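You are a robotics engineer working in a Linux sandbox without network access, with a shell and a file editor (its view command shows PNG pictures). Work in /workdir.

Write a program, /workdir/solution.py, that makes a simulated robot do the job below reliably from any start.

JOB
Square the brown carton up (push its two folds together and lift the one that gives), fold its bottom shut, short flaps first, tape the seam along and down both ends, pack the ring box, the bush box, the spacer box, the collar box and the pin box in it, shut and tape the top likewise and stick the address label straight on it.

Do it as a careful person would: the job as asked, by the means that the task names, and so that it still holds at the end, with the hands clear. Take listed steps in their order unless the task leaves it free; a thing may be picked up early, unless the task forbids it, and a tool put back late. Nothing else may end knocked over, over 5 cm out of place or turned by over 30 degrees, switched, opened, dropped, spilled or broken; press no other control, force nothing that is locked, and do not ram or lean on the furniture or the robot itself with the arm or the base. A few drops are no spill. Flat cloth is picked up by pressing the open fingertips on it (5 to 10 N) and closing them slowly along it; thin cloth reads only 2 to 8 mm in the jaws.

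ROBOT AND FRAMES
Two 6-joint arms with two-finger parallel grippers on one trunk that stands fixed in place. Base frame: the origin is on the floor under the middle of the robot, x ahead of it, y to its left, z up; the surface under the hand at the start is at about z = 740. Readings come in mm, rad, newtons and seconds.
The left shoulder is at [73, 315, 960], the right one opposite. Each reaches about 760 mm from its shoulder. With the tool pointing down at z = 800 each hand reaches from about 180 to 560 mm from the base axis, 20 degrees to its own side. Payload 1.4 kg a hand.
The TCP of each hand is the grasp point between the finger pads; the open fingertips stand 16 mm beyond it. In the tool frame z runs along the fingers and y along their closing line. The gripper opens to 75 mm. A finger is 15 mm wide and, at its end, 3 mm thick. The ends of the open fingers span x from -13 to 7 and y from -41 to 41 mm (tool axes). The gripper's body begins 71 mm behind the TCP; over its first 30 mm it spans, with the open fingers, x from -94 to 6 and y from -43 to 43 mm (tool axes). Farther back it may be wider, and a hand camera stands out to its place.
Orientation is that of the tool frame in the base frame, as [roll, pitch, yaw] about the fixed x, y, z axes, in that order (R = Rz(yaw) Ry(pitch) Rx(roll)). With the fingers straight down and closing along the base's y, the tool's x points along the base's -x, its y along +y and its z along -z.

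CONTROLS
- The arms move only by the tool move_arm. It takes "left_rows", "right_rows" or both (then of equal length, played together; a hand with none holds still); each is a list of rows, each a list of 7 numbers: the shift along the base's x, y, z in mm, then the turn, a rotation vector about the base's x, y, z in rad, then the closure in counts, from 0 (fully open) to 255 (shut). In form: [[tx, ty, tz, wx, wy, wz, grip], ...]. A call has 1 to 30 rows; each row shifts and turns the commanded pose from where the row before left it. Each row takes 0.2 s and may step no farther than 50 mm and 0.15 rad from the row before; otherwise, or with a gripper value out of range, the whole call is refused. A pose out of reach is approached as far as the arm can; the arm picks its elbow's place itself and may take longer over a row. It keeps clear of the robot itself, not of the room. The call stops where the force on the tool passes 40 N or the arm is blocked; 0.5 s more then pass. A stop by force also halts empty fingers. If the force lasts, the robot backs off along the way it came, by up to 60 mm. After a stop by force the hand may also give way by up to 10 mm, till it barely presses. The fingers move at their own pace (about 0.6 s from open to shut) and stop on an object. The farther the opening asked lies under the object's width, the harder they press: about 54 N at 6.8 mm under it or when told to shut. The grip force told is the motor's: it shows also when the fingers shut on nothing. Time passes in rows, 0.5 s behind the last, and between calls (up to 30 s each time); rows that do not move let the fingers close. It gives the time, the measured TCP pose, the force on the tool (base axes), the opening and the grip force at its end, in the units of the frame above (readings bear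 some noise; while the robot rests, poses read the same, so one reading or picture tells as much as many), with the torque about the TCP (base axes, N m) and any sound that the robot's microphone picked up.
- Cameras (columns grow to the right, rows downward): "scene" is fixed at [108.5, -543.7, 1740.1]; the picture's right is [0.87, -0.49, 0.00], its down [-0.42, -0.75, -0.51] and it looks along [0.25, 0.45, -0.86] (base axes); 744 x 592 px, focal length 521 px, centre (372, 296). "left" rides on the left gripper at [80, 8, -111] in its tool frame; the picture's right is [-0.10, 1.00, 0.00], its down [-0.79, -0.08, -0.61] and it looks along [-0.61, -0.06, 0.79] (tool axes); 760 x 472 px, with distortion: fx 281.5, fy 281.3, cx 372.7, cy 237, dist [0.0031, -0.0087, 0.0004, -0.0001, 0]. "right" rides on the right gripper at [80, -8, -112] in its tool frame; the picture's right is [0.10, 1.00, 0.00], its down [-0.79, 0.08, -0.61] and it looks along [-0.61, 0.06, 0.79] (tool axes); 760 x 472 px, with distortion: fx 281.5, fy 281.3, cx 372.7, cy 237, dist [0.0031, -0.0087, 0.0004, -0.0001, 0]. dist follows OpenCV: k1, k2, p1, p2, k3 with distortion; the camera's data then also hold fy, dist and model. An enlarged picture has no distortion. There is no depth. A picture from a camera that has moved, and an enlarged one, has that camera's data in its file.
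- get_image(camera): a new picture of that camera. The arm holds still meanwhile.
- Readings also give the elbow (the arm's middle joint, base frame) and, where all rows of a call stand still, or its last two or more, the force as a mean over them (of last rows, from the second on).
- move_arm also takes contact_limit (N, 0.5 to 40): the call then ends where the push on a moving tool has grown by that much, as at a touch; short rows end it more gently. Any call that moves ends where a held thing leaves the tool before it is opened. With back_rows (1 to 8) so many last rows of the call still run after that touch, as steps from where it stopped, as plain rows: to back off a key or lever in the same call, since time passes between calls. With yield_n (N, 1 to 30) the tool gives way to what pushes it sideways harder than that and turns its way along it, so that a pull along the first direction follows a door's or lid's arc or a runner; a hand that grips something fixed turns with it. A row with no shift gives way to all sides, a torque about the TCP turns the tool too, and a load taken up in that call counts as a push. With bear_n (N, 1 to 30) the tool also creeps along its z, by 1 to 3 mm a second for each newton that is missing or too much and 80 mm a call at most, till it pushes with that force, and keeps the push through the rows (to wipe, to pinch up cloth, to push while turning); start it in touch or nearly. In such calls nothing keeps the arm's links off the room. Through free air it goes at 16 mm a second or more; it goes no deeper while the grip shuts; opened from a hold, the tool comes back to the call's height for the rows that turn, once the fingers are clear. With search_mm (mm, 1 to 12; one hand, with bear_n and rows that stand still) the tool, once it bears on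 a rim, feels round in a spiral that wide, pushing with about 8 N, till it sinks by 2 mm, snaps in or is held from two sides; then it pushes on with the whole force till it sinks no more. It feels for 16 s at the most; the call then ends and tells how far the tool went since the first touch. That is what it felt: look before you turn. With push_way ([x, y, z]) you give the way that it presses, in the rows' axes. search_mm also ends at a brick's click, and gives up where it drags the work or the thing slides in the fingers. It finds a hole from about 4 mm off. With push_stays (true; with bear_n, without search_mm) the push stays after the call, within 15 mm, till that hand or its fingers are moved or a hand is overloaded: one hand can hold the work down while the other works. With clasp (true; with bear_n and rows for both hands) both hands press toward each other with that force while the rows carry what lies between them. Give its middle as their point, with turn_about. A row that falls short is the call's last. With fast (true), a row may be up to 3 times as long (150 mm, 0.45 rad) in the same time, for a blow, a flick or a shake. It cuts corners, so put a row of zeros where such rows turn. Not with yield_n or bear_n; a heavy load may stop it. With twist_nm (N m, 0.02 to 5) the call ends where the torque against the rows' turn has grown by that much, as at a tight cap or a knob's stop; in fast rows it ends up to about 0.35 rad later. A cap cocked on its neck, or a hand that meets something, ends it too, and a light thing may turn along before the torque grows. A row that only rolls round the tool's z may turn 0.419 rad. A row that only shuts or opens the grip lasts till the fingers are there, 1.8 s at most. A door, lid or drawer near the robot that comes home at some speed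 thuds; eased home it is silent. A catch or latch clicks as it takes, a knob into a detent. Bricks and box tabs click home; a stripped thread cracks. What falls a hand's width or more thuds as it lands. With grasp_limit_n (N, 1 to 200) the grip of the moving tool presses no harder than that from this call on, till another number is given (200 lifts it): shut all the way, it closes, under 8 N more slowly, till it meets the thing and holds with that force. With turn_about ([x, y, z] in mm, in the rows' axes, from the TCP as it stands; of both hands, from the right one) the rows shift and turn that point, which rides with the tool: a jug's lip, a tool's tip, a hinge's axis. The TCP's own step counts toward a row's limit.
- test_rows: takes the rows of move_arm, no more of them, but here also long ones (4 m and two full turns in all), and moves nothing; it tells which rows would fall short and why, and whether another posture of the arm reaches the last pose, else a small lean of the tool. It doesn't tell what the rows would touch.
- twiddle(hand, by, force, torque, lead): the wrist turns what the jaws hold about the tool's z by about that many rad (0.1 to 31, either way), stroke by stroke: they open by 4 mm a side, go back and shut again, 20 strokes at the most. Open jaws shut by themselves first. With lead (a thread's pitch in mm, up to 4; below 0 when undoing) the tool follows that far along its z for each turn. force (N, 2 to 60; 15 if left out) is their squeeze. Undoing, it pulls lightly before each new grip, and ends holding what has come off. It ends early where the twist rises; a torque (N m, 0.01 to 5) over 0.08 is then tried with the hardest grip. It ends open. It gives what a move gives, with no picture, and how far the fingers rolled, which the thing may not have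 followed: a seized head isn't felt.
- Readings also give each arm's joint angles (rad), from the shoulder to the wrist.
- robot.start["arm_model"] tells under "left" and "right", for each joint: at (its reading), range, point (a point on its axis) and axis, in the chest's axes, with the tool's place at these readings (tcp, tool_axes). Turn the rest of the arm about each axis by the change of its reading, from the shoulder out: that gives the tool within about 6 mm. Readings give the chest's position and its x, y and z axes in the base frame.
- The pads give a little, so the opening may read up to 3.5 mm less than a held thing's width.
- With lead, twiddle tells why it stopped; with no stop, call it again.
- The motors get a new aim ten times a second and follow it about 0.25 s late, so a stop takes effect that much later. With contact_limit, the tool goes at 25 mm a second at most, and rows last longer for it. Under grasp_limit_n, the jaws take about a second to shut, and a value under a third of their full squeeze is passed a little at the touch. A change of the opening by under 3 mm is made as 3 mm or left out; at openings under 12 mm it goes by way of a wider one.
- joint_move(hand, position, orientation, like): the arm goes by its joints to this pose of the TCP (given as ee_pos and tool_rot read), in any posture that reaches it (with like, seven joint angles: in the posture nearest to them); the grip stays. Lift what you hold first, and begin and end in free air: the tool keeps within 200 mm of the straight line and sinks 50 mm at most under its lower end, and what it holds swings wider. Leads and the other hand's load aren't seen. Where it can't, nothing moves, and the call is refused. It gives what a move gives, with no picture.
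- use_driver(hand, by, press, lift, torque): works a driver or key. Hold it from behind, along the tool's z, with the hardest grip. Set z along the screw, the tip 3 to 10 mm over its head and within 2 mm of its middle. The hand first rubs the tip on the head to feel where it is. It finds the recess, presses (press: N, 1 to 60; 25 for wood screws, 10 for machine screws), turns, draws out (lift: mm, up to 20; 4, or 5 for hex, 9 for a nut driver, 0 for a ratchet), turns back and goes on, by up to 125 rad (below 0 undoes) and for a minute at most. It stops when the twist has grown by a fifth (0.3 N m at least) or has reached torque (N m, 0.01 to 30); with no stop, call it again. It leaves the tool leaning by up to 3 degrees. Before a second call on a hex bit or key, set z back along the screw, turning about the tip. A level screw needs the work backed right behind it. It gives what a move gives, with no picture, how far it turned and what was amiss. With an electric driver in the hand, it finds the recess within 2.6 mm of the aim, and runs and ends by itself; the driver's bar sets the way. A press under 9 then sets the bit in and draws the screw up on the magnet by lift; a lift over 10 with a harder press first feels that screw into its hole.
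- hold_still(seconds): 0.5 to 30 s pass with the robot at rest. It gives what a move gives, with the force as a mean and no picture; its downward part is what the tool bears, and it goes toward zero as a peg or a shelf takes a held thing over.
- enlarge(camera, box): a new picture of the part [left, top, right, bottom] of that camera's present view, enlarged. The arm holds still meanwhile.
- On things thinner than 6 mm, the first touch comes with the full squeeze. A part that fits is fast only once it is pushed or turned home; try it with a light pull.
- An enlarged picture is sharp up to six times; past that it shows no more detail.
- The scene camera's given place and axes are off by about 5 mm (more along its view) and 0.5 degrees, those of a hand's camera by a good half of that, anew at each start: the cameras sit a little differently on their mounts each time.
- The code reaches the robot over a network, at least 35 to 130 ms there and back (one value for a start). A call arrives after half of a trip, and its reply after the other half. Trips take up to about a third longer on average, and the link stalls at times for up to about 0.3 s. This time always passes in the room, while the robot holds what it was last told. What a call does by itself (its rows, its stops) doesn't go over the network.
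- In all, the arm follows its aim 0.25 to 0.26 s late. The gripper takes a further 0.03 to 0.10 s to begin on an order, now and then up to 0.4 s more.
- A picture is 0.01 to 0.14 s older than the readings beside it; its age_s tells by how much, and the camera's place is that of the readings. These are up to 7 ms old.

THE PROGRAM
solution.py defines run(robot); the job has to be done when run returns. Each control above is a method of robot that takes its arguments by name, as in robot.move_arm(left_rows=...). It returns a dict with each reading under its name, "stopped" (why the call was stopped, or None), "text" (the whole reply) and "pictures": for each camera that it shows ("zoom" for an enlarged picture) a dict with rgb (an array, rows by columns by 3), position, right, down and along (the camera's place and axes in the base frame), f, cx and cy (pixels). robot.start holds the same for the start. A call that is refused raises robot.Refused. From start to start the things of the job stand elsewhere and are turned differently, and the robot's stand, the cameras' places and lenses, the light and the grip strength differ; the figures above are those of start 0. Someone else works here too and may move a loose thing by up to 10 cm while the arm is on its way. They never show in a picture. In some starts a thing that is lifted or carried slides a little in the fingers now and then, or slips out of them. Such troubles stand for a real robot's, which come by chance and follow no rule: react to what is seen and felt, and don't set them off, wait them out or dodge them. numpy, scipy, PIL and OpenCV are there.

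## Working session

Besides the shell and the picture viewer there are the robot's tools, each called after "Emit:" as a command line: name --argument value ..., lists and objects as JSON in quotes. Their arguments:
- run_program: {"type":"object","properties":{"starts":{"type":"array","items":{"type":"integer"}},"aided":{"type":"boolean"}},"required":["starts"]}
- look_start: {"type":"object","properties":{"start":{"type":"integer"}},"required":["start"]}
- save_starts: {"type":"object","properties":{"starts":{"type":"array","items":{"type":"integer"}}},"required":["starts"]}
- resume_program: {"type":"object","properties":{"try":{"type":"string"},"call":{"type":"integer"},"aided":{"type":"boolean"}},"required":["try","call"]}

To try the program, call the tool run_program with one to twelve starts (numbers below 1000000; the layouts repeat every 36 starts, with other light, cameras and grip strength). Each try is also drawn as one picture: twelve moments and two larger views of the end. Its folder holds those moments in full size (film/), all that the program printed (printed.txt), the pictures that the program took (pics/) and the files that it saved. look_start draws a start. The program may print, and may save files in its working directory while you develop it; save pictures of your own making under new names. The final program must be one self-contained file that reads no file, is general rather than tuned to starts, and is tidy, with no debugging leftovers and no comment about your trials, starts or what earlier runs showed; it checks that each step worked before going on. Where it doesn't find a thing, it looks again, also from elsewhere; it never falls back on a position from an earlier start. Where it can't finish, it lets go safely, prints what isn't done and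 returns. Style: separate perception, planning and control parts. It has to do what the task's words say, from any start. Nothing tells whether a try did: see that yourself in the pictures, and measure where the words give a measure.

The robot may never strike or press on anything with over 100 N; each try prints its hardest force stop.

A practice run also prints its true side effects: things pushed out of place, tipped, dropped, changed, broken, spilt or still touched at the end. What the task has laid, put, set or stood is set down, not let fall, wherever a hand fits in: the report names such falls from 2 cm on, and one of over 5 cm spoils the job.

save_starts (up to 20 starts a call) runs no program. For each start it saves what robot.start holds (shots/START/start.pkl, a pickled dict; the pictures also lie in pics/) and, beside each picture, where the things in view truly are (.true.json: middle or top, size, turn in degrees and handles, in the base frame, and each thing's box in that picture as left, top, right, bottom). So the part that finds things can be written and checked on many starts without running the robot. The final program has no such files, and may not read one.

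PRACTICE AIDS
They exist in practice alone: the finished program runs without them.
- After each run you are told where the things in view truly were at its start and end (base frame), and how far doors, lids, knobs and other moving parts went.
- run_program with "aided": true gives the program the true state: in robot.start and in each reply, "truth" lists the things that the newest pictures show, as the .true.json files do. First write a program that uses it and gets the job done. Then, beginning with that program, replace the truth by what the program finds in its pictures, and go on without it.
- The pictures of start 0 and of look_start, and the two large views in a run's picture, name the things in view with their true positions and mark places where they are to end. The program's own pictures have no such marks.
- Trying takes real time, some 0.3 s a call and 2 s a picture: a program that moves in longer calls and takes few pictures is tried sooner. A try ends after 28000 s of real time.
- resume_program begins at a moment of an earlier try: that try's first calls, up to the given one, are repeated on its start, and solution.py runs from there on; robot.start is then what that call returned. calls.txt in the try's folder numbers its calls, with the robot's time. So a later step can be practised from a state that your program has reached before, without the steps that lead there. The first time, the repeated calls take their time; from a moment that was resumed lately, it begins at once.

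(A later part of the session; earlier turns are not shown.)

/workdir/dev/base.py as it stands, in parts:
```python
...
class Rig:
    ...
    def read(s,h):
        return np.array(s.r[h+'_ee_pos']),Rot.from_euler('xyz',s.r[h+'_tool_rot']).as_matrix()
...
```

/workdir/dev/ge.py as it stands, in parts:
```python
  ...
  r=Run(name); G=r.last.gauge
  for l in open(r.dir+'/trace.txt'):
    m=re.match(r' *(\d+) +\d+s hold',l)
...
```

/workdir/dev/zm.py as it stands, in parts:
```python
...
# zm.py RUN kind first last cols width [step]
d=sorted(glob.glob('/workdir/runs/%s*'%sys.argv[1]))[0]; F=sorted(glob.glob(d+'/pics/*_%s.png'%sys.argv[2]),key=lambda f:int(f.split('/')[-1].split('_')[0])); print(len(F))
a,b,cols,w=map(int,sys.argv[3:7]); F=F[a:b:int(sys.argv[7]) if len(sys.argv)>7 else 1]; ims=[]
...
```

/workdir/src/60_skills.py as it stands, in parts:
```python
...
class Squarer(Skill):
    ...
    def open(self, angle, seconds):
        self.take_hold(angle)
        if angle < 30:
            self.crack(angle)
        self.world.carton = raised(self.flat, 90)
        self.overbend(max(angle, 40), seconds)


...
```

Emit:
run_program --starts '[45,52,59,50,63,58,66,41]' --aided true

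```text
start 45: the program ran to its end; ended at 1368 s after 749 calls; force stops 0; side effects: none; picture: runs/094_start45/film.png
truly, at the start (base frame, mm): brown carton middle [343.0, 55.0, 742.0], turned -89.0 degrees; ring box middle [276.0, 280.0, 760.0], turned -7.0 degrees; brown carton inside top [298.0, 54.0, 828.0], turned -89.0 degrees; bush box middle [257.0, 414.0, 757.0], turned 160.0 degrees; spacer box middle [367.0, 281.0, 755.0], turned 151.0 degrees; collar box middle [361.0, 401.0, 756.0], turned 41.0 degrees; pin box middle [408.0, -464.0, 754.0], turned 99.0 degrees; address label middle [527.0, 333.0, 815.0], turned -100.0 degrees; brown carton back bottom flap middle [253.0, -117.0, 752.0], turned to 0.0 degrees (shut 90.0, open 0.0); brown carton front bottom flap middle [249.0, 53.0, 742.0], turned to 0.0 degrees (shut 90.0, open 0.0); brown carton left bottom flap middle [252.0, 88.0, 749.0], turned to 0.0 degrees (shut 90.0, open 0.0); brown carton back wall middle [347.0, -115.0, 752.0], turned to 178.0 degrees (shut 90.0, open 0.0); brown carton left wall middle [342.0, 90.0, 749.0], turned to 2.0 degrees (shut 90.0, open 0.0); brown carton back top flap middle [441.0, -112.0, 752.0], turned to 0.0 degrees (shut 90.0, open 0.0); label feeder middle [552.0, 328.0, 777.0], turned -100.0 degrees; brown carton front top flap middle [437.0, 57.0, 742.0], turned to 0.0 degrees (shut 90.0, open 0.0)
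truly, at the end (base frame, mm): brown carton middle [491.0, -75.0, 792.0], turned -65.0 degrees; address label middle [375.0, -130.0, 845.0], turned -155.0 degrees; delivery note pad middle [430.0, 520.0, 746.0], turned -93.0 degrees; twine spool middle [510.0, -520.0, 785.0], turned -90.0 degrees; red tape gun middle [448.0, -339.0, 769.0], turned 2.0 degrees; label feeder middle [552.0, 328.0, 777.0], turned -100.0 degrees; brown carton right wall middle [464.0, -225.0, 792.0], turned to 87.7 degrees (shut 90.0, open 0.0); brown carton right top flap middle [445.0, -187.0, 839.0], turned to 90.3 degrees (shut 90.0, open 0.0); oiled paper roll middle [740.0, -400.0, 865.0], turned -90.0 degrees
truly, parts that move: brown carton back bottom flap turns from 90 (shut) to 0 (open) degrees: 0 at the start, 0 to 90.6 on the way, 90 at the end; brown carton front bottom flap turns from 90 (shut) to 0 (open) degrees: 0 at the start, 0 to 90.6 on the way, 90 at the end; brown carton left bottom flap turns from 90 (shut) to 0 (open) degrees: 0 at the start, 0 to 169.7 on the way, 89.7 at the end; brown carton back wall turns from 90 (shut) to 0 (open) degrees: 178 at the start, 45 to 178 on the way, 92.3 at the end; brown carton left wall turns from 90 (shut) to 0 (open) degrees: 2 at the start, 2 to 135 on the way, 87.7 at the end; brown carton back top flap turns from 90 (shut) to 0 (open) degrees: 0 at the start, -1.1 to 90.3 on the way, 90.1 at the end; brown carton front top flap turns from 90 (shut) to 0 (open) degrees: 0 at the start, -0.7 to 90.3 on the way, 90.1 at the end; brown carton left top flap turns from 90 (shut) to 0 (open) degrees: 0 at the start, -125.4 to 90.1 on the way, 89.9 at the end
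All done.

start 52: the program ran to its end; ended at 1444 s after 770 calls; force stops 0; side effects: none; picture: runs/094_start52/film.png
truly, at the start (base frame, mm): brown carton middle [327.0, 95.0, 742.0], turned -66.0 degrees; ring box middle [323.0, 397.0, 760.0], turned -2.0 degrees; brown carton inside top [286.0, 76.0, 828.0], turned -66.0 degrees; bush box middle [246.0, 360.0, 757.0], turned -1.0 degrees; spacer box middle [581.0, 177.0, 755.0], turned -19.0 degrees; collar box middle [422.0, 287.0, 756.0], turned 171.0 degrees; pin box middle [312.0, -482.0, 754.0], turned 8.0 degrees; address label middle [514.0, 297.0, 815.0], turned -85.0 degrees; brown carton back bottom flap middle [311.0, -99.0, 752.0], turned to 0.0 degrees (shut 90.0, open 0.0); brown carton front bottom flap middle [241.0, 56.0, 742.0], turned to 0.0 degrees (shut 90.0, open 0.0); brown carton right bottom flap middle [329.0, -129.0, 745.0], turned to -0.0 degrees (shut 90.0, open 0.0); brown carton left bottom flap middle [230.0, 89.0, 749.0], turned to 0.0 degrees (shut 90.0, open 0.0); brown carton back wall middle [397.0, -60.0, 752.0], turned to 178.0 degrees (shut 90.0, open 0.0); brown carton right wall middle [411.0, -92.0, 745.0], turned to 2.0 degrees (shut 90.0, open 0.0); brown carton left wall middle [312.0, 127.0, 749.0], turned to 2.0 degrees (shut 90.0, open 0.0); brown carton back top flap middle [482.0, -21.0, 752.0], turned to 0.0 degrees (shut 90.0, open 0.0)
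truly, at the end (base frame, mm): brown carton middle [510.0, -57.0, 792.0], turned -64.0 degrees; address label middle [394.0, -121.0, 845.0], turned -155.0 degrees; delivery note pad middle [430.0, 520.0, 746.0], turned -93.0 degrees; twine spool middle [510.0, -520.0, 785.0], turned -90.0 degrees; red tape gun middle [437.0, -311.0, 769.0], turned -7.0 degrees; label feeder middle [540.0, 299.0, 777.0], turned -85.0 degrees; brown carton right wall middle [485.0, -208.0, 792.0], turned to 87.7 degrees (shut 90.0, open 0.0); oiled paper roll middle [740.0, -400.0, 865.0], turned -90.0 degrees; brown carton right top flap middle [465.0, -170.0, 839.0], turned to 90.2 degrees (shut 90.0, open 0.0); strapped pad bundle middle [750.0, 410.0, 770.0], turned -88.0 degrees
truly, parts that move: brown carton back bottom flap turns from 90 (shut) to 0 (open) degrees: 0 at the start, 0 to 90.4 on the way, 90 at the end; brown carton front bottom flap turns from 90 (shut) to 0 (open) degrees: 0 at the start, 0 to 90.4 on the way, 90 at the end; brown carton right bottom flap turns from 90 (shut) to 0 (open) degrees: -0 at the start, -0 to 169.7 on the way, 89.7 at the end; brown carton left bottom flap turns from 90 (shut) to 0 (open) degrees: 0 at the start, 0 to 169.9 on the way, 89.7 at the end; brown carton back wall turns from 90 (shut) to 0 (open) degrees: 178 at the start, 45 to 178 on the way, 92.3 at the end; brown carton right wall turns from 90 (shut) to 0 (open) degrees: 2 at the start, 2 to 135 on the way, 87.7 at the end; brown carton left wall turns from 90 (shut) to 0 (open) degrees: 2 at the start, 2 to 135 on the way, 87.7 at the end; brown carton back top flap turns from 90 (shut) to 0 (open) degrees: 0 at the start, -1 to 90.3 on the way, 90.1 at the end
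pack the bush box: the bush box cannot be packed from where it lies
All done.

start 59: the program ran to its end; ended at 2103 s after 1103 calls; force stops 0; side effects: order label is still touched; picture: runs/094_start59/film.png
truly, at the start (base frame, mm): brown carton middle [410.0, 47.0, 742.0], turned -94.0 degrees; ring box middle [264.0, 212.0, 760.0], turned -83.0 degrees; brown carton inside top [365.0, 50.0, 828.0], turned -94.0 degrees; bush box middle [262.0, 460.0, 757.0], turned 39.0 degrees; spacer box middle [405.0, 247.0, 755.0], turned -28.0 degrees; collar box middle [301.0, 323.0, 756.0], turned -87.0 degrees; pin box middle [323.0, -506.0, 754.0], turned 132.0 degrees; address label middle [522.0, 280.0, 815.0], turned -97.0 degrees; red tape gun middle [438.0, -361.0, 769.0], turned -4.0 degrees; brown carton right bottom flap middle [307.0, -152.0, 745.0], turned to -0.0 degrees (shut 90.0, open 0.0); twine spool middle [510.0, -570.0, 785.0], turned -90.0 degrees; brown carton left bottom flap middle [322.0, 88.0, 749.0], turned to 0.0 degrees (shut 90.0, open 0.0); brown carton right wall middle [397.0, -158.0, 745.0], turned to 2.0 degrees (shut 90.0, open 0.0); brown carton back bottom flap middle [305.0, -116.0, 752.0], turned to 0.0 degrees (shut 90.0, open 0.0); brown carton left wall middle [412.0, 82.0, 749.0], turned to 2.0 degrees (shut 90.0, open 0.0); brown carton front bottom flap middle [316.0, 53.0, 742.0], turned to 0.0 degrees (shut 90.0, open 0.0)
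truly, at the end (base frame, mm): brown carton middle [521.0, -40.0, 792.0], turned -63.0 degrees; address label middle [448.0, 290.0, 903.0], turned -98.0 degrees; label feeder middle [548.0, 277.0, 777.0], turned -97.0 degrees; twine spool middle [510.0, -570.0, 785.0], turned -90.0 degrees; delivery note pad middle [430.0, 470.0, 746.0], turned -93.0 degrees; red tape gun middle [266.0, -526.0, 769.0], turned -111.0 degrees; brown carton left wall middle [389.0, 26.0, 792.0], turned to 87.9 degrees (shut 90.0, open 0.0); brown carton left top flap middle [411.0, -12.0, 839.0], turned to 90.0 degrees (shut 90.0, open 0.0); brown carton front top flap middle [483.0, -59.0, 843.0], turned to 90.3 degrees (shut 90.0, open 0.0); oiled paper roll middle [740.0, -450.0, 865.0], turned -90.0 degrees; strapped pad bundle middle [750.0, 360.0, 770.0], turned -88.0 degrees; brown carton back top flap middle [408.0, -105.0, 843.0], turned to 90.3 degrees (shut 90.0, open 0.0); brown carton right wall middle [502.0, -190.0, 792.0], turned to 87.9 degrees (shut 90.0, open 0.0); brown carton back wall middle [370.0, -125.0, 792.0], turned to 92.1 degrees (shut 90.0, open 0.0); brown carton right top flap middle [481.0, -153.0, 833.0], turned to 98.2 degrees (shut 90.0, open 0.0)
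truly, parts that move: brown carton right bottom flap turns from 90 (shut) to 0 (open) degrees: -0 at the start, -0 to 170.1 on the way, 89.7 at the end; brown carton left bottom flap turns from 90 (shut) to 0 (open) degrees: 0 at the start, 0 to 169.4 on the way, 89.7 at the end; brown carton right wall turns from 90 (shut) to 0 (open) degrees: 2 at the start, 2 to 92.3 on the way, 87.9 at the end; brown carton back bottom flap turns from 90 (shut) to 0 (open) degrees: 0 at the start, 0 to 90.3 on the way, 90 at the end; brown carton left wall turns from 90 (shut) to 0 (open) degrees: 2 at the start, 2 to 135 on the way, 87.9 at the end; brown carton front bottom flap turns from 90 (shut) to 0 (open) degrees: 0 at the start, 0 to 90.3 on the way, 90 at the end; brown carton left top flap turns from 90 (shut) to 0 (open) degrees: 0 at the start, -127.9 to 102.7 on the way, 90 at the end; brown carton front top flap turns from 90 (shut) to 0 (open) degrees: 0 at the start, -0.5 to 90.3 on the way, 90.3 at the end
fold the top shut: the flaps do not stay folded
tape the top: out of reach
tape the top: the tape snapped on the way
tape the top: the tape snapped on the way
tape the top: the tape snapped on the way
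tape the top: the tape snapped on the way
^^^^^^^^^^^^^^^^^^^^^^^^^^^^^^^^^^^^
                      for hand, path in paths.items()})
                      ^^^^^^^^^^^^^^^^^^^^^^^^^^^^^^^^^
  File "solution.py", line 3458, in send
    if not D.film: return _send(s,commands,**o)
                          ~~~~~^^^^^^^^^^^^^^^^
  File "solution.py", line 2070, in send
    self.call('move_arm', **{hand + '_rows': part[first:first + CALL_ROWS] for hand, part in rows.items()},
    ~~~~~~~~~^^^^^^^^^^^^^^^^^^^^^^^^^^^^^^^^^^^^^^^^^^^^^^^^^^^^^^^^^^^^^^^^^^^^^^^^^^^^^^^^^^^^^^^^^^^^^^
              **options)
              ^^^^^^^^^^
  File "solution.py", line 3350, in g
    if after: after(s,r,*a,**k)
              ~~~~~^^^^^^^^^^^^
  File "solution.py", line 3364, in called
    if D.t-D.t0>CAP or D.troubles>MAXT: raise RuntimeError('dev cap')
                                        ^^^^^^^^^^^^^^^^^^^^^^^^^^^^^
RuntimeError: dev cap

start 50: the program ran to its end; ended at 1855 s after 989 calls; force stops 0; side effects: none; picture: runs/094_start50/film.png
truly, at the start (base frame, mm): brown carton middle [471.0, 98.0, 742.0], turned -65.0 degrees; ring box middle [451.0, 285.0, 760.0], turned -11.0 degrees; brown carton inside top [430.0, 79.0, 828.0], turned -65.0 degrees; bush box middle [405.0, 437.0, 757.0], turned -101.0 degrees; spacer box middle [716.0, 162.0, 755.0], turned 153.0 degrees; collar box middle [555.0, 312.0, 756.0], turned 116.0 degrees; pin box middle [527.0, -473.0, 754.0], turned 128.0 degrees; address label middle [668.0, 354.0, 815.0], turned -90.0 degrees; brown carton front bottom flap middle [386.0, 58.0, 742.0], turned to 0.0 degrees (shut 90.0, open 0.0); brown carton left bottom flap middle [374.0, 92.0, 749.0], turned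 to 0.0 degrees (shut 90.0, open 0.0); brown carton left wall middle [456.0, 130.0, 749.0], turned to 2.0 degrees (shut 90.0, open 0.0); brown carton back bottom flap middle [458.0, -96.0, 752.0], turned to 0.0 degrees (shut 90.0, open 0.0); brown carton left top flap middle [537.0, 168.0, 749.0], turned to 0.0 degrees (shut 90.0, open 0.0); brown carton front top flap middle [556.0, 138.0, 742.0], turned to 0.0 degrees (shut 90.0, open 0.0); brown carton back wall middle [543.0, -56.0, 752.0], turned to 178.0 degrees (shut 90.0, open 0.0); delivery note pad middle [580.0, 520.0, 746.0], turned -93.0 degrees
truly, at the end (base frame, mm): brown carton middle [533.0, -48.0, 792.0], turned -55.0 degrees; address label middle [429.0, -117.0, 845.0], turned -145.0 degrees; delivery note pad middle [580.0, 520.0, 746.0], turned -93.0 degrees; twine spool middle [660.0, -520.0, 785.0], turned -90.0 degrees; red tape gun middle [527.0, -311.0, 769.0], turned 10.0 degrees; label feeder middle [694.0, 353.0, 777.0], turned -90.0 degrees
truly, parts that move: brown carton front bottom flap turns from 90 (shut) to 0 (open) degrees: 0 at the start, 0 to 90.3 on the way, 90 at the end; brown carton left bottom flap turns from 90 (shut) to 0 (open) degrees: 0 at the start, 0 to 169.6 on the way, 89.7 at the end; brown carton left wall turns from 90 (shut) to 0 (open) degrees: 2 at the start, 2 to 135 on the way, 89.2 at the end; brown carton back bottom flap turns from 90 (shut) to 0 (open) degrees: 0 at the start, 0 to 90.3 on the way, 90 at the end; brown carton left top flap turns from 90 (shut) to 0 (open) degrees: 0 at the start, -123.2 to 103.1 on the way, 89.8 at the end; brown carton front top flap turns from 90 (shut) to 0 (open) degrees: 0 at the start, -0.4 to 90.3 on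 the way, 90.1 at the end; brown carton back wall turns from 90 (shut) to 0 (open) degrees: 178 at the start, 45 to 178 on the way, 90.8 at the end; brown carton back top flap turns from 90 (shut) to 0 (open) degrees: 0 at the start, -0.1 to 90.3 on the way, 90.1 at the end
make room: the hand met something
tape the top: the tape snapped on the way
tape the top: the tape snapped on the way
All done.

start 63: the program ran to its end; ended at 1903 s after 1053 calls; force stops 0; side effects: order gun is still touched; picture: runs/094_start63/film.png
truly, at the start (base frame, mm): brown carton middle [356.0, 114.0, 742.0], turned -97.0 degrees; ring box middle [308.0, 448.0, 760.0], turned -105.0 degrees; brown carton inside top [312.0, 120.0, 828.0], turned -97.0 degrees; bush box middle [391.0, 309.0, 757.0], turned 81.0 degrees; spacer box middle [424.0, 397.0, 755.0], turned -63.0 degrees; collar box middle [587.0, 203.0, 756.0], turned 48.0 degrees; pin box middle [324.0, -434.0, 754.0], turned -20.0 degrees; address label middle [535.0, 373.0, 815.0], turned -84.0 degrees; red tape gun middle [426.0, -247.0, 769.0], turned -3.0 degrees; twine spool middle [510.0, -470.0, 785.0], turned -90.0 degrees; delivery note pad middle [430.0, 570.0, 746.0], turned -93.0 degrees; brown carton right wall middle [332.0, -89.0, 745.0], turned to 2.0 degrees (shut 90.0, open 0.0); brown carton right top flap middle [422.0, -100.0, 745.0], turned to -0.0 degrees (shut 90.0, open 0.0); brown carton right bottom flap middle [243.0, -79.0, 745.0], turned to -0.0 degrees (shut 90.0, open 0.0); brown carton back wall middle [336.0, -54.0, 752.0], turned to 178.0 degrees (shut 90.0, open 0.0); brown carton back top flap middle [429.0, -65.0, 752.0], turned to 0.0 degrees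 (shut 90.0, open 0.0)
truly, at the end (base frame, mm): brown carton middle [506.0, -58.0, 792.0], turned -64.0 degrees; address label middle [535.0, 373.0, 815.0], turned -84.0 degrees; red tape gun middle [522.0, -282.0, 1021.0], turned 119.0 degrees; brown carton left top flap middle [393.0, -24.0, 839.0], turned to 89.7 degrees (shut 90.0, open 0.0); brown carton left wall middle [375.0, 15.0, 792.0], turned to 90.5 degrees (shut 90.0, open 0.0); brown carton back top flap middle [388.0, -113.0, 843.0], turned to 89.5 degrees (shut 90.0, open 0.0); brown carton front top flap middle [467.0, -76.0, 843.0], turned to 90.0 degrees (shut 90.0, open 0.0); brown carton back wall middle [349.0, -132.0, 792.0], turned to 89.5 degrees (shut 90.0, open 0.0); oiled paper roll middle [740.0, -350.0, 865.0], turned -90.0 degrees; twine spool middle [510.0, -470.0, 785.0], turned -90.0 degrees; leaflet middle [758.0, 79.0, 873.0], turned -91.0 degrees
truly, parts that move: brown carton right wall turns from 90 (shut) to 0 (open) degrees: 2 at the start, 2 to 135 on the way, 90.4 at the end; brown carton right top flap turns from 90 (shut) to 0 (open) degrees: -0 at the start, -123.2 to 169 on the way, 90.4 at the end; brown carton right bottom flap turns from 90 (shut) to 0 (open) degrees: -0 at the start, -0 to 169.5 on the way, 89.7 at the end; brown carton back wall turns from 90 (shut) to 0 (open) degrees: 178 at the start, 45 to 178 on the way, 89.5 at the end; brown carton back top flap turns from 90 (shut) to 0 (open) degrees: 0 at the start, -0.3 to 90.3 on the way, 89.5 at the end; brown carton left wall turns from 90 (shut) to 0 (open) degrees: 2 at the start, 2 to 135 on the way, 90.5 at the end; brown carton left bottom flap turns from 90 (shut) to 0 (open) degrees: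 0 at the start, 0 to 169.4 on the way, 89.7 at the end; brown carton front bottom flap turns from 90 (shut) to 0 (open) degrees: 0 at the start, 0 to 90.3 on the way, 90 at the end
pack the bush box: stopped in row 5 (left hand): the held thing left the tool; the commanded pose is now the measured one
tape the top: the tape snapped on the way
tape the top: the tape does not take
tape the top: the tape does not take
tape the top: stopped in row 5 (right hand): the held thing left the tool; the commanded pose is now the measured one
tape the top: the tape does not take
tape the top: the tape does not take
FAILED tape the top

start 58: the program ran to its end; ended at 2106 s after 1076 calls; force stops 0; side effects: none; picture: runs/094_start58/film.png
truly, at the start (base frame, mm): brown carton middle [425.0, 35.0, 742.0], turned -90.0 degrees; ring box middle [308.0, 230.0, 760.0], turned 40.0 degrees; brown carton inside top [380.0, 35.0, 828.0], turned -90.0 degrees; bush box middle [343.0, 436.0, 757.0], turned 103.0 degrees; spacer box middle [461.0, 226.0, 755.0], turned 179.0 degrees; collar box middle [459.0, 367.0, 756.0], turned 108.0 degrees; pin box middle [291.0, -564.0, 754.0], turned -122.0 degrees; address label middle [575.0, 280.0, 815.0], turned -90.0 degrees; brown carton back bottom flap middle [331.0, -135.0, 752.0], turned to 0.0 degrees (shut 90.0, open 0.0); brown carton front bottom flap middle [331.0, 35.0, 742.0], turned to 0.0 degrees (shut 90.0, open 0.0); brown carton right bottom flap middle [335.0, -170.0, 745.0], turned to -0.0 degrees (shut 90.0, open 0.0); brown carton left bottom flap middle [335.0, 70.0, 749.0], turned to 0.0 degrees (shut 90.0, open 0.0); brown carton back wall middle [425.0, -135.0, 752.0], turned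 to 178.0 degrees (shut 90.0, open 0.0); brown carton right wall middle [425.0, -170.0, 745.0], turned to 2.0 degrees (shut 90.0, open 0.0); brown carton left wall middle [425.0, 70.0, 749.0], turned to 2.0 degrees (shut 90.0, open 0.0); brown carton back top flap middle [519.0, -135.0, 752.0], turned to 0.0 degrees (shut 90.0, open 0.0)
truly, at the end (base frame, mm): brown carton middle [516.0, -55.0, 792.0], turned -57.0 degrees; address label middle [575.0, 280.0, 815.0], turned -90.0 degrees; red tape gun middle [322.0, -563.0, 769.0], turned -103.0 degrees; twine spool middle [560.0, -570.0, 785.0], turned -90.0 degrees; brown carton left top flap middle [397.0, -34.0, 839.0], turned to 90.0 degrees (shut 90.0, open 0.0); brown carton left wall middle [375.0, 3.0, 792.0], turned to 92.1 degrees (shut 90.0, open 0.0); brown carton back top flap middle [402.0, -120.0, 843.0], turned to 90.2 degrees (shut 90.0, open 0.0); brown carton front top flap middle [479.0, -78.0, 843.0], turned to 90.3 degrees (shut 90.0, open 0.0); brown carton back wall middle [366.0, -143.0, 792.0], turned to 87.9 degrees (shut 90.0, open 0.0); brown carton right top flap middle [485.0, -165.0, 835.0], turned to 95.9 degrees (shut 90.0, open 0.0); brown carton right wall middle [507.0, -202.0, 792.0], turned to 92.1 degrees (shut 90.0, open 0.0)
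truly, parts that move: brown carton back bottom flap turns from 90 (shut) to 0 (open) degrees: 0 at the start, 0 to 90.3 on the way, 90 at the end; brown carton front bottom flap turns from 90 (shut) to 0 (open) degrees: 0 at the start, 0 to 90.3 on the way, 90 at the end; brown carton right bottom flap turns from 90 (shut) to 0 (open) degrees: -0 at the start, -0 to 168.7 on the way, 89.7 at the end; brown carton left bottom flap turns from 90 (shut) to 0 (open) degrees: 0 at the start, 0 to 169.3 on the way, 89.7 at the end; brown carton back wall turns from 90 (shut) to 0 (open) degrees: 178 at the start, 45 to 178 on the way, 87.9 at the end; brown carton right wall turns from 90 (shut) to 0 (open) degrees: 2 at the start, 2 to 135 on the way, 92.1 at the end; brown carton left wall turns from 90 (shut) to 0 (open) degrees: 2 at the start, 2 to 135 on the way, 92.1 at the end; brown carton back top flap turns from 90 (shut) to 0 (open) degrees: 0 at the start, 0 to 90.3 on the way, 90.2 at the end
tape the top: the tape snapped on the way
tape the top: the tape snapped on the way
tape the top: the tape snapped on the way
tape the top: the tape snapped on the way
tape the top: the tape snapped on the way
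^^^^^^^^^^^^^^^^^^^^^^^^^^^^^^^^^^^^
                      for hand, path in paths.items()})
                      ^^^^^^^^^^^^^^^^^^^^^^^^^^^^^^^^^
  File "solution.py", line 3458, in send
    if not D.film: return _send(s,commands,**o)
                          ~~~~~^^^^^^^^^^^^^^^^
  File "solution.py", line 2070, in send
    self.call('move_arm', **{hand + '_rows': part[first:first + CALL_ROWS] for hand, part in rows.items()},
    ~~~~~~~~~^^^^^^^^^^^^^^^^^^^^^^^^^^^^^^^^^^^^^^^^^^^^^^^^^^^^^^^^^^^^^^^^^^^^^^^^^^^^^^^^^^^^^^^^^^^^^^
              **options)
              ^^^^^^^^^^
  File "solution.py", line 3350, in g
    if after: after(s,r,*a,**k)
              ~~~~~^^^^^^^^^^^^
  File "solution.py", line 3364, in called
    if D.t-D.t0>CAP or D.troubles>MAXT: raise RuntimeError('dev cap')
                                        ^^^^^^^^^^^^^^^^^^^^^^^^^^^^^
RuntimeError: dev cap

start 66: the program ran to its end; ended at 2074 s after 1102 calls; force stops 0; side effects: none; picture: runs/094_start66/film.png
truly, at the start (base frame, mm): brown carton middle [366.0, 85.0, 742.0], turned -75.0 degrees; ring box middle [437.0, 385.0, 760.0], turned -9.0 degrees; brown carton inside top [323.0, 74.0, 828.0], turned -75.0 degrees; bush box middle [238.0, 245.0, 757.0], turned 166.0 degrees; spacer box middle [406.0, 291.0, 755.0], turned -64.0 degrees; collar box middle [274.0, 379.0, 756.0], turned 159.0 degrees; pin box middle [328.0, -472.0, 754.0], turned 108.0 degrees; address label middle [529.0, 347.0, 815.0], turned -91.0 degrees; brown carton back bottom flap middle [319.0, -103.0, 752.0], turned to 0.0 degrees (shut 90.0, open 0.0); brown carton front bottom flap middle [275.0, 61.0, 742.0], turned to 0.0 degrees (shut 90.0, open 0.0); brown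 carton left bottom flap middle [270.0, 96.0, 749.0], turned to 0.0 degrees (shut 90.0, open 0.0); brown carton back wall middle [409.0, -79.0, 752.0], turned to 178.0 degrees (shut 90.0, open 0.0); brown carton left wall middle [357.0, 119.0, 749.0], turned to 2.0 degrees (shut 90.0, open 0.0); delivery note pad middle [430.0, 520.0, 746.0], turned -93.0 degrees; brown carton back top flap middle [500.0, -55.0, 752.0], turned to 0.0 degrees (shut 90.0, open 0.0); brown carton front top flap middle [456.0, 109.0, 742.0], turned to 0.0 degrees (shut 90.0, open 0.0)
truly, at the end (base frame, mm): brown carton middle [497.0, -16.0, 792.0], turned -71.0 degrees; address label middle [376.0, -61.0, 845.0], turned -161.0 degrees; twine spool middle [510.0, -520.0, 785.0], turned -90.0 degrees; delivery note pad middle [430.0, 520.0, 746.0], turned -93.0 degrees; label feeder middle [554.0, 347.0, 777.0], turned -91.0 degrees; red tape gun middle [402.0, -275.0, 769.0], turned 21.0 degrees; oiled paper roll middle [740.0, -400.0, 865.0], turned -90.0 degrees
truly, parts that move: brown carton back bottom flap turns from 90 (shut) to 0 (open) degrees: 0 at the start, 0 to 90.5 on the way, 90 at the end; brown carton front bottom flap turns from 90 (shut) to 0 (open) degrees: 0 at the start, 0 to 90.5 on the way, 90 at the end; brown carton left bottom flap turns from 90 (shut) to 0 (open) degrees: 0 at the start, 0 to 170 on the way, 89.7 at the end; brown carton back wall turns from 90 (shut) to 0 (open) degrees: 178 at the start, 45 to 178 on the way, 92.2 at the end; brown carton left wall turns from 90 (shut) to 0 (open) degrees: 2 at the start, 2 to 135 on the way, 87.8 at the end; brown carton back top flap turns from 90 (shut) to 0 (open) degrees: 0 at the start, -0.3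 to 90.3 on the way, 90 at the end; brown carton front top flap turns from 90 (shut) to 0 (open) degrees: 0 at the start, -0.7 to 90.3 on the way, 90 at the end; brown carton left top flap turns from 90 (shut) to 0 (open) degrees: 0 at the start, -125.7 to 90.5 on the way, 89.8 at the end
tape the bottom: the tape is not whole
tape the bottom: the tape gun has shifted in the fingers
tape the top: out of reach
tape the top: stopped in row 3 (left hand): the arm was blocked (hand on something outside); the commanded pose is now the measured one
tape the top: the tape snapped on the way
All done.

start 41: the program ran to its end; ended at 1374 s after 667 calls; force stops 0; side effects: order carton back bottom is still touched; order gun is still touched; picture: runs/094_start41/film.png
truly, at the start (base frame, mm): brown carton middle [434.0, 129.0, 742.0], turned -97.0 degrees; ring box middle [365.0, 308.0, 760.0], turned 102.0 degrees; brown carton inside top [390.0, 134.0, 828.0], turned -97.0 degrees; bush box middle [391.0, 508.0, 757.0], turned -38.0 degrees; spacer box middle [473.0, 356.0, 755.0], turned -18.0 degrees; collar box middle [362.0, 408.0, 756.0], turned 154.0 degrees; pin box middle [497.0, -487.0, 754.0], turned -107.0 degrees; address label middle [632.0, 374.0, 815.0], turned -91.0 degrees; brown carton back bottom flap middle [321.0, -29.0, 752.0], turned to 0.0 degrees (shut 90.0, open 0.0); brown carton right bottom flap middle [320.0, -64.0, 745.0], turned to -0.0 degrees (shut 90.0, open 0.0); brown carton back wall middle [414.0, -40.0, 752.0], turned to 178.0 degrees (shut 90.0, open 0.0); brown carton left bottom flap middle [349.0, 174.0, 749.0], turned to 0.0 degrees (shut 90.0, open 0.0); brown carton right wall middle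 [409.0, -75.0, 745.0], turned to 2.0 degrees (shut 90.0, open 0.0); brown carton front bottom flap middle [341.0, 140.0, 742.0], turned to 0.0 degrees (shut 90.0, open 0.0); brown carton left wall middle [438.0, 164.0, 749.0], turned to 2.0 degrees (shut 90.0, open 0.0); brown carton back top flap middle [507.0, -51.0, 752.0], turned to 0.0 degrees (shut 90.0, open 0.0)
truly, at the end (base frame, mm): brown carton middle [400.0, -178.0, 876.0], turned -55.0 degrees; ring box middle [324.0, 322.0, 760.0], turned 148.0 degrees; brown carton inside top [471.0, -128.0, 921.0], turned -55.0 degrees; bush box middle [391.0, 508.0, 757.0], turned -38.0 degrees; spacer box middle [473.0, 356.0, 755.0], turned -18.0 degrees; collar box middle [362.0, 408.0, 756.0], turned 154.0 degrees; pin box middle [497.0, -487.0, 754.0], turned -107.0 degrees; address label middle [632.0, 374.0, 815.0], turned -91.0 degrees; brown carton left bottom flap middle [426.0, -63.0, 919.0], turned to 95.9 degrees (shut 90.0, open 0.0); brown carton back bottom flap middle [507.0, -102.0, 927.0], turned to 90.6 degrees (shut 90.0, open 0.0); red tape gun middle [334.0, 67.0, 1024.0], turned -55.0 degrees; brown carton front bottom flap middle [436.0, -153.0, 927.0], turned to 90.6 degrees (shut 90.0, open 0.0); brown carton left wall middle [401.0, -28.0, 876.0], turned to 90.1 degrees (shut 90.0, open 0.0); brown carton back wall middle [542.0, -78.0, 876.0], turned to 89.9 degrees (shut 90.0, open 0.0); brown carton right bottom flap middle [516.0, -192.0, 919.0], turned to 95.7 degrees (shut 90.0, open 0.0); brown carton left top flap middle [401.0, -29.0, 787.0], turned to 0.8 degrees (shut 90.0, open 0.0)
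truly, parts that move: brown carton back bottom flap turns from 90 (shut) to 0 (open) degrees: 0 at the start, -1.4 to 90.6 on the way, 90.6 at the end; brown carton right bottom flap turns from 90 (shut) to 0 (open) degrees: -0 at the start, -0 to 169.7 on the way, 95.7 at the end; brown carton back wall turns from 90 (shut) to 0 (open) degrees: 178 at the start, 45 to 178 on the way, 89.9 at the end; brown carton left bottom flap turns from 90 (shut) to 0 (open) degrees: 0 at the start, 0 to 169.5 on the way, 95.9 at the end; brown carton right wall turns from 90 (shut) to 0 (open) degrees: 2 at the start, 2 to 135 on the way, 90.1 at the end; brown carton front bottom flap turns from 90 (shut) to 0 (open) degrees: 0 at the start, -1.5 to 90.6 on the way, 90.6 at the end; brown carton left wall turns from 90 (shut) to 0 (open) degrees: 2 at the start, 2 to 135 on the way, 90.1 at the end; brown carton back top flap turns from 90 (shut) to 0 (open) degrees: 0 at the start, -0.5 to 1.2 on the way, -0.4 at the end
tape the bottom: out of reach
tape the bottom: out of reach
tape the bottom: out of reach
tape the bottom: out of reach
tape the bottom: out of reach
tape the bottom: out of reach
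FAILED tape the bottom
```

```bash
cd /workdir; cat view/mock0.txt view/mock1.txt | grep -v "\[\]$" | cut -c1-420; cat view/mock?.txt | wc -l; cat > dev/tp.py <<'E'
import glob,re,sys
# tp.py RUNPREFIX : one line for each pass of the tape gun
for d in sorted(glob.glob('/workdir/runs/%s*'%sys.argv[1])):
    L=open(d+'/trace.txt').read().split('\n'); out=None; step=''
    for l in L:
        m=re.sub(r'^ *\d+ +\d+s +','',l)
        if m.startswith('== '): step=m.split()[-1]
        if '> first_end' in m: out=[d.split('_')[-1],step,l.split()[0]]
        if out is None: continue
        if 'heard' in m: out.append(m.split('heard:')[1].replace(' ','').replace('rip','R').replace('snap','SNAP'))
        elif m.startswith('roll'): out.append('(%.0f %.0f %.0f)'%tuple(float(x) for x in m.split('[')[-1].rstrip(']').split()))
        elif m.startswith(('> round','> second')): out.append('||')
        elif m.startswith('> step'): out.append('<%s>'%m.split()[2])
        elif m.startswith('hold'): out.append('T'+m.split()[-1])
        elif m.startswith('PRINT') or m.startswith('> put'): print(' '.join(out),'=>',m[6:60] if m[0]=='P' else 'ok'); out=None
E
python3 dev/tp.py 094
```

```text
6 0 moves 801 cpu 34 [6, 2, 3, 4, 3, 1, 1, 1, 1, 1, 1, 5, 2, 1, 0] ["REACH right -0.6 in ['attempt', 'stick_label', 'bring', 'travel', 'swing']"]
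14 1 moves 790 cpu 33 [3, 4, 3, 5, 3, 1, 1, 1, 1, 1, 1, 4, 1, 1, 0] ["REACH left -1.7 in ['mock', 'attempt', 'fold_bottom', 'crease_longs', 'move']", "REACH right -3.7 in ['attempt', 'stick_label', 'bring', 'travel', 'swing']"]
14 2 moves 791 cpu 30 [3, 4, 3, 4, 3, 1, 1, 1, 1, 1, 1, 4, 1, 1, 0] ["REACH right -1.4 in ['attempt', 'stick_label', 'bring', 'travel', 'swing']"]
1 0 moves 759 cpu 27 [2, 2, 3, 4, 3, 1, 1, 1, 1, 1, 1, 4, 1, 1, 0] ["REACH right -2.2 in ['attempt', 'stick_label', 'bring', 'travel', 'swing']"]
18 1 moves 821 cpu 38 [4, 2, 3, 4, 3, 1, 1, 1, 1, 6, 1, 5, 2, 3, 0] ['pack the pin box: the pin box cannot be packed from where it lies']
21 2 moves 789 cpu 41 [14, 2, 3, 5, 3, 1, 1, 1, 1, 1, 1, 4, 1, 1, 0] ["REACH right -2.3 in ['attempt', 'stick_label', 'bring', 'travel', 'swing']"]
66
start41 bottom 259 T90 (-132 1 -54) (-134 -1 -56) (-133 -0 -56) R,R (-131 1 -8) (-136 1 -7) || (-98 1 20) R (-99 -1 14) (-99 -1 12) (-100 -1 12) R (-47 -4 12) R,R,R,R (102 -1 11) || (148 1 -13) (140 -1 -11) (134 2 -13) => tape the bottom: out of reach
start41 bottom 336 T90 (-132 0 -57) (-134 0 -57) (-134 -0 -58) R (-133 1 -15) (-138 -0 -7) || (-100 0 19) R (-102 -1 11) (-101 -2 10) (-103 -2 10) R (-50 -6 10) R,R,R,R (99 -2 8) || (146 1 -14) (140 -1 -14) R (129 2 -15) => tape the bottom: out of reach
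start41 bottom 409 T91 (-131 0 -58) (-134 0 -58) (-134 -1 -58) R (-131 1 -14) R (-138 1 -11) || (-98 -0 18) R (-101 -2 10) (-102 -2 11) (-102 -3 10) R,R (-47 -4 10) R,R,R,R (100 -2 8) || (147 -0 -15) (141 -2 -13) (128 2 -13) => tape the bottom: out of reach
start41 bottom 483 T90 (-132 -1 -56) (-134 -1 -58) (-135 -1 -58) R,R (-133 1 -15) (-137 2 -6) || (-100 0 20) R (-99 -3 12) (-100 -3 11) (-101 -4 12) R,R (-46 -5 11) R,R,R,R (100 -3 10) || (147 -1 -14) (140 -0 -13) => tape the bottom: out of reach
start41 bottom 557 T90 (-132 2 -58) (-135 -0 -58) (-133 -1 -59) R (-132 -0 -14) (-138 3 -12) || (-99 -1 20) R (-100 -3 10) (-101 -3 10) (-101 -3 10) R (-47 -6 10) R,R,R,R (103 -3 8) || (147 1 -15) (141 -2 -15) => tape the bottom: out of reach
start41 bottom 632 T90 (-131 1 -59) (-134 -0 -60) (-134 -0 -58) R (-131 0 -15) (-137 1 -9) || (-99 -1 20) R (-101 -2 12) (-102 -2 12) (-102 -2 12) R,R (-47 -6 11) R,R,R,R (101 -4 10) || (148 0 -17) (140 0 -17) (129 2 -14) => tape the bottom: out of reach
start45 bottom 273 T91 (-131 2 -58) (-135 1 -58) (-134 1 -58) R (-131 -1 -12) (-137 2 -11) || (-99 -1 19) R (-99 0 7) (-99 0 6) (-99 -1 6) R (-44 -2 6) R,R,R,R (104 -1 6) || (148 -1 -15) (142 -0 -15) (129 2 -15) (129 3 -15) R (126 3 -15) R (124 7 -56) (138 5 -59) SNAP (202 0 58) => ok
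start45 top 612 T90 (-134 -2 -58) R (-135 -2 -58) SNAP,R (-133 -2 -58) SNAP,R (-133 -0 -13) (-136 1 -11) || (-98 -0 19) R (-98 -2 6) (-97 -2 6) (-97 -2 6) R (-42 -4 7) R,R,R,R (102 -4 7) || (148 -2 -15) (145 -3 -14) R (134 -1 -16) (132 -1 -16) (136 -1 -15) R (134 -1 -54) SNAP,R (139 1 -56) SNAP (205 -2 59) => ok
start50 bottom 321 T91 (-133 2 -61) (-136 2 -61) (-133 3 -61) R (-132 4 -16) (-135 3 -15) || (-101 3 17) R (-100 0 12) (-100 -1 13) (-101 -1 12) R,R (-51 -6 12) R,R,R,R (98 -5 13) || (147 1 -18) (139 1 -15) (138 1 -16) (132 2 -14) R (132 2 -14) R (131 2 -58) (138 5 -62) SNAP (202 2 57) => ok
start50 top 683 T91 R (-137 3 -59) (-134 2 -59) (-134 2 -59) SNAP,R,R (-132 2 -18) (-134 4 -15) || (-100 2 16) R (-99 -4 10) (-100 -4 9) (-100 -4 10) R (-47 -6 9) R,R,R,R (104 -4 9) || (149 3 -18) (140 2 -17) (134 3 -19) (136 2 -20) R (135 3 -19) R,SNAP,R (135 0 -57) (141 1 -58) SNAP (204 3 57) => tape the top: the tape snapped on the way
start50 top 765 T90 (-136 3 -64) R (-135 4 -64) (-134 2 -62) SNAP,R (-133 1 -16) (-135 2 -14) || (-102 4 14) R (-101 -2 11) (-101 -3 10) (-101 -3 10) R (-48 -4 10) R,R,R,R (101 -5 9) || R (147 3 -19) (139 1 -18) (137 2 -19) (134 2 -19) R (135 2 -19) R,SNAP,R (136 0 -58) (137 2 -58) SNAP (203 2 57) => tape the top: the tape snapped on the way
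start50 top 847 T91 (-138 3 -64) R (-133 2 -64) (-135 1 -60) SNAP,R,R (-133 2 -16) (-136 2 -12) || (-101 3 14) R (-103 -2 10) (-102 -3 9) (-104 -3 9) R,R (-47 -4 9) R,R,R,R (101 -4 8) || R (146 3 -20) (140 3 -18) (136 3 -18) (134 3 -18) (134 3 -18) (135 2 -62) (138 5 -61) SNAP (205 3 54) => ok
start52 bottom 284 T91 (-135 1 -58) R (-134 0 -58) (-135 1 -58) R (-132 2 -14) (-138 1 -10) || (-99 2 17) R (-99 1 6) (-100 0 6) (-100 1 6) R (-46 -2 7) R,R,R,R (101 -4 10) || R (149 0 -16) (142 1 -15) (134 3 -17) (134 3 -16) R (132 2 -16) R (131 4 -59) (140 5 -60) SNAP (205 2 58) => ok
start52 top 639 T93 (-137 -0 -57) R (-133 -0 -57) (-134 0 -56) R (-134 1 -11) (-136 2 -8) || (-100 0 20) R (-98 -2 9) (-99 -3 8) (-99 -3 8) R (-42 -3 8) R,R,R,R (103 -3 9) || R (148 1 -17) (141 1 -17) (138 1 -15) (133 1 -15) R (136 1 -13) R (135 0 -53) SNAP,R (138 3 -58) SNAP (202 2 58) => ok
start58 bottom 260 T89 (-131 2 -56) (-136 1 -58) (-135 0 -58) R (-134 0 -13) (-137 2 -5) || (-101 1 18) R (-102 -1 9) (-102 -1 9) (-103 -2 9) R (-49 -4 9) R,R,R,R (99 -1 9) || (147 1 -15) (140 -2 -14) (132 0 -14) R (135 -1 -14) (132 -0 -14) R (130 2 -56) (135 3 -59) SNAP (199 -0 58) => ok
start58 top 610 T90 (-133 -0 -58) R (-135 -1 -60) (-134 -1 -61) SNAP,R,R (-133 1 -17) (-136 1 -11) || (-103 -3 20) R (-104 -4 9) R (-104 -5 9) (-105 -5 9) R,R (-49 -8 8) R,R,R,R (99 -4 8) || (144 -1 -18) (136 -2 -16) (134 -2 -16) (134 -2 -16) R (134 -2 -16) R,SNAP,R (133 0 -54) (137 1 -57) SNAP (201 -2 56) => tape the top: the tape snapped on the way
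start58 top 692 T90 (-134 -0 -60) R (-134 -1 -60) (-134 -2 -60) SNAP,R,R (-133 -0 -18) (-136 1 -12) || (-104 -3 19) R (-105 -5 10) R (-106 -5 10) (-105 -6 11) R,R (-49 -9 11) R,R,R,R,R (99 -7 9) || (144 -1 -18) (137 -2 -17) (136 -2 -19) (133 -2 -18) R (135 -2 -18) R,SNAP,R (133 -1 -56) (136 -0 -58) SNAP (199 -2 58) => tape the top: the tape snapped on the way
start58 top 773 T90 (-136 -1 -60) (-134 -2 -60) R (-132 -1 -61) SNAP,R,R (-133 1 -17) (-137 0 -12) || (-105 -3 20) R (-104 -4 9) R (-104 -5 9) (-105 -5 9) R,R (-49 -9 9) R,R,R,R (99 -6 9) || (144 -0 -19) (138 -2 -17) (134 -2 -16) R (133 -3 -16) (135 -2 -15) R,SNAP,R (134 -1 -56) (137 1 -59) SNAP (200 -2 56) => tape the top: the tape snapped on the way
start58 top 854 T90 R (-134 0 -61) (-135 -1 -62) (-133 -0 -61) SNAP,R (-133 -0 -16) (-135 3 -15) || (-101 -2 18) R (-103 -5 10) (-103 -4 10) (-104 -5 10) R (-50 -10 10) R,R,R,R (99 -7 10) || (144 -1 -19) (136 -2 -18) (135 -2 -17) (133 -2 -17) R (134 -1 -16) R,SNAP,R (133 -1 -56) (137 -0 -56) SNAP (200 -1 55) => tape the top: the tape snapped on the way
start58 top 934 T90 (-136 -2 -59) (-134 -2 -60) R (-134 -2 -60) SNAP,R,R (-133 1 -18) (-136 2 -12) || (-105 -3 18) R (-104 -6 11) R (-105 -6 11) (-106 -6 12) R,R (-50 -10 11) R,R,R,R (99 -7 9) || (145 -1 -18) (137 -3 -17) (137 -3 -16) R (132 -2 -17) (135 -2 -17) R,SNAP,R (134 -1 -56) (136 1 -61) SNAP (200 -2 56) => tape the top: the tape snapped on the way
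start58 top 1014 T90 (-133 -1 -61) R (-135 -2 -60) (-132 -2 -61) SNAP,R,R (-132 3 -17) (-135 2 -13) || (-104 -3 17) (-103 -4 10) R (-104 -5 10) (-104 -5 10) R (-48 -7 9) R,R,R,R (100 -6 7) || (145 -0 -18) (138 -2 -19) (134 -1 -18) (133 -2 -19) R (134 -2 -18) R (134 0 -57) (136 2 -59) SNAP (199 -0 55) => ok
start59 bottom 276 T90 (-135 0 -58) (-135 -0 -59) (-133 -1 -59) R (-131 -0 -13) (-137 2 -12) || (-101 -2 20) R (-99 -2 11) (-100 -3 11) (-101 -2 9) R (-46 -4 11) R,R,R,R (102 -4 10) || (148 -0 -17) (140 -1 -13) (130 1 -15) (129 2 -15) R (126 3 -16) R (125 7 -60) (138 4 -60) SNAP (202 -2 59) => ok
start59 top 704 T90 (-134 1 -59) R (-134 1 -60) (-134 -0 -58) SNAP,R (-132 1 -11) (-136 2 -10) || (-100 1 18) (-100 -3 12) R (-100 -4 11) (-101 -4 12) R (-43 -5 12) R,R,R,R (104 -6 11) || (147 1 -17) (138 -0 -15) (131 1 -18) R (135 1 -18) (134 1 -18) R,SNAP,R (133 1 -56) (137 3 -55) SNAP (202 0 59) => tape the top: the tape snapped on the way
start59 top 779 T89 (-135 1 -60) R (-134 0 -60) (-133 1 -58) SNAP,R (-133 0 -11) (-136 2 -10) || (-101 0 18) R (-100 -3 11) R (-100 -3 11) (-100 -4 11) R (-44 -5 11) R,R,R,R (103 -4 11) || (147 2 -16) (140 -1 -16) (132 1 -16) R (134 1 -15) (135 1 -15) R,SNAP,R (135 0 -54) (139 2 -57) SNAP (202 -1 60) => tape the top: the tape snapped on the way
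start59 top 856 T89 (-134 1 -57) R (-135 -0 -56) (-133 -0 -57) SNAP,R (-130 2 -12) (-137 1 -8) || (-99 1 18) (-98 -2 11) R (-98 -2 11) (-100 -2 10) R (-43 -5 11) R,R,R,R (104 -2 10) || (148 2 -14) (139 -0 -14) (130 1 -15) (134 1 -16) R (135 2 -16) R,SNAP,R (134 1 -54) (137 3 -55) SNAP (205 -0 60) => tape the top: the tape snapped on the way
start59 top 936 T90 R (-135 0 -56) (-134 0 -56) (-134 0 -57) SNAP,R,R (-132 1 -9) (-136 2 -7) || (-98 3 19) R (-98 -3 12) (-99 -4 12) (-100 -4 12) R (-42 -4 12) R,R,R,R (104 -3 10) || (147 2 -16) (140 2 -14) (132 2 -17) R (134 2 -16) (135 1 -16) R,SNAP,R (134 0 -53) (138 4 -58) SNAP (203 -1 59) => tape the top: the tape snapped on the way
start59 top 1028 T90 R (-136 -0 -57) (-133 1 -58) (-134 -0 -57) SNAP,R (-133 1 -10) (-137 3 -10) || (-99 1 18) R (-97 -3 11) (-98 -3 11) (-99 -3 10) R,R (-41 -4 11) R,R,R,R (106 -3 10) || (149 2 -15) (141 0 -16) (132 2 -17) R (134 1 -16) (134 1 -16) R (134 0 -54) SNAP,R (143 3 -60) SNAP (206 -1 59) => ok
start63 bottom 293 T90 (-134 -1 -55) R (-134 -2 -57) (-133 -3 -57) R (-134 -1 -15) (-134 0 -4) || (-102 -1 19) (-100 0 4) R (-99 -0 4) (-100 -0 4) R (-45 -2 4) R,R,R,R (100 -3 6) || (146 0 -17) (140 -2 -13) (134 -1 -14) (133 -1 -13) R (131 2 -13) R (129 4 -58) (137 4 -60) SNAP (201 -0 60) => ok
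start63 top 629 T89 (-134 -0 -58) R (-136 -1 -58) (-132 -2 -57) R (-130 -2 -7) (-120 6 -3) || (-98 -0 20) (-99 1 4) R (-98 1 3) (-98 0 4) R,R (-40 -0 4) R,R,R,R (101 -2 6) || (147 -0 -16) (140 -1 -17) (132 0 -15) R (134 -1 -14) (134 -2 -14) R,SNAP,R (133 0 -56) (138 3 -59) SNAP (204 -1 59) => tape the top: the tape snapped on the way
start63 top 706 T89 (-134 0 -58) R (-134 -0 -58) (-135 -0 -57) R,R (-67 17 2) (-136 -6 1) || (-99 0 21) SNAP,R (-98 1 3) (-100 1 3) (-100 1 4) R,R (-43 0 3) SNAP (-198 -0 34) => tape the top: the tape does not take
start63 top 769 T89 R (-135 -1 -57) (-135 -2 -57) (-133 -2 -57) R,R (-78 9 1) (-137 -7 2) || (-100 -2 20) SNAP,R (-98 2 2) (-98 0 3) (-98 0 2) R (-42 -1 3) SNAP (-198 -1 32) => tape the top: the tape does not take
start63 top 911 T89 (-133 2 -57) R (-133 1 -57) (-135 0 -57) R,R (-67 17 0) (-138 -5 0) || (-101 2 20) SNAP,R (-100 5 2) (-101 2 2) (-102 2 2) R,R (-43 1 3) SNAP (-198 1 33) => tape the top: the tape does not take
start63 top 1024 T89 (-135 0 -57) R (-134 -0 -58) (-135 -0 -57) R,R (-68 18 -2) (-138 -3 -2) || (-102 -0 20) SNAP,R (-100 5 -0) (-101 3 1) (-101 4 -1) R,R (-45 1 2) SNAP (-199 0 34) => tape the top: the tape does not take
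start66 bottom 276 T89 (-134 2 -58) (-135 0 -61) (-134 -1 -60) R (-131 -0 -15) (-137 2 -11) || (-102 1 18) R (-100 -0 8) (-101 -1 8) (-101 -1 8) R (-49 -5 9) R,R,R,R (98 -4 10) || R (147 0 -15) (142 0 -15) (132 2 -17) (134 2 -16) R (131 3 -17) R (129 3 -55) (140 3 -58) SNAP (204 0 57) => ok
start66 bottom 359 => tape the bottom: the tape gun has shifted in the finge
start66 bottom 415 T91 (-138 -0 -60) (-133 -0 -61) (-133 -0 -60) (-133 3 -12) (-135 3 -9) (-141 3 -14) <-8> (-144 2 -57) (-135 -1 -59) (-133 -2 -59) (-134 -1 -59) R (-134 -2 -9) (-136 1 -9) || (-98 -0 19) R (-99 -0 8) (-100 -2 8) (-101 -1 8) R (-45 -4 7) R,R,R,R (102 -2 8) || (149 -1 -14) (142 0 -16) (130 2 -12) (134 2 -15) R (129 3 -17) R (128 5 -59) (139 5 -58) SNAP (204 0 58) => ok
start66 top 761 T89 (-136 -1 -57) R (-134 0 -58) (-135 0 -57) R (-117 -1 1) (-121 3 -5) => tape the top: stopped in row 3 (left hand): the arm wa
start66 top 817 T89 (-136 0 -58) (-134 -0 -58) R (-134 -1 -57) R (-134 -0 -13) (-134 -0 -6) || (-100 -2 20) R (-101 -1 6) (-102 -2 6) (-101 -2 5) R,R (-44 -1 6) R,R,R,R (99 -3 8) || (146 -1 -16) (139 0 -14) (134 1 -16) R (134 0 -16) (134 0 -15) R,SNAP,R (134 -1 -55) (137 1 -57) SNAP (204 0 59) => tape the top: the tape snapped on the way
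start66 top 942 T90 (-136 -1 -56) (-135 -2 -56) R (-133 -1 -56) R (-133 0 -12) (-136 0 -7) || (-101 -1 19) R (-103 -1 6) (-103 -2 6) (-103 -3 6) R,R (-47 -5 8) R,R,R,R (97 -3 7) || (146 -3 -14) (139 -2 -13) (135 -1 -14) (133 -1 -14) R (134 -1 -14) R (133 0 -54) (140 0 -57) SNAP (202 -3 58) => ok
```

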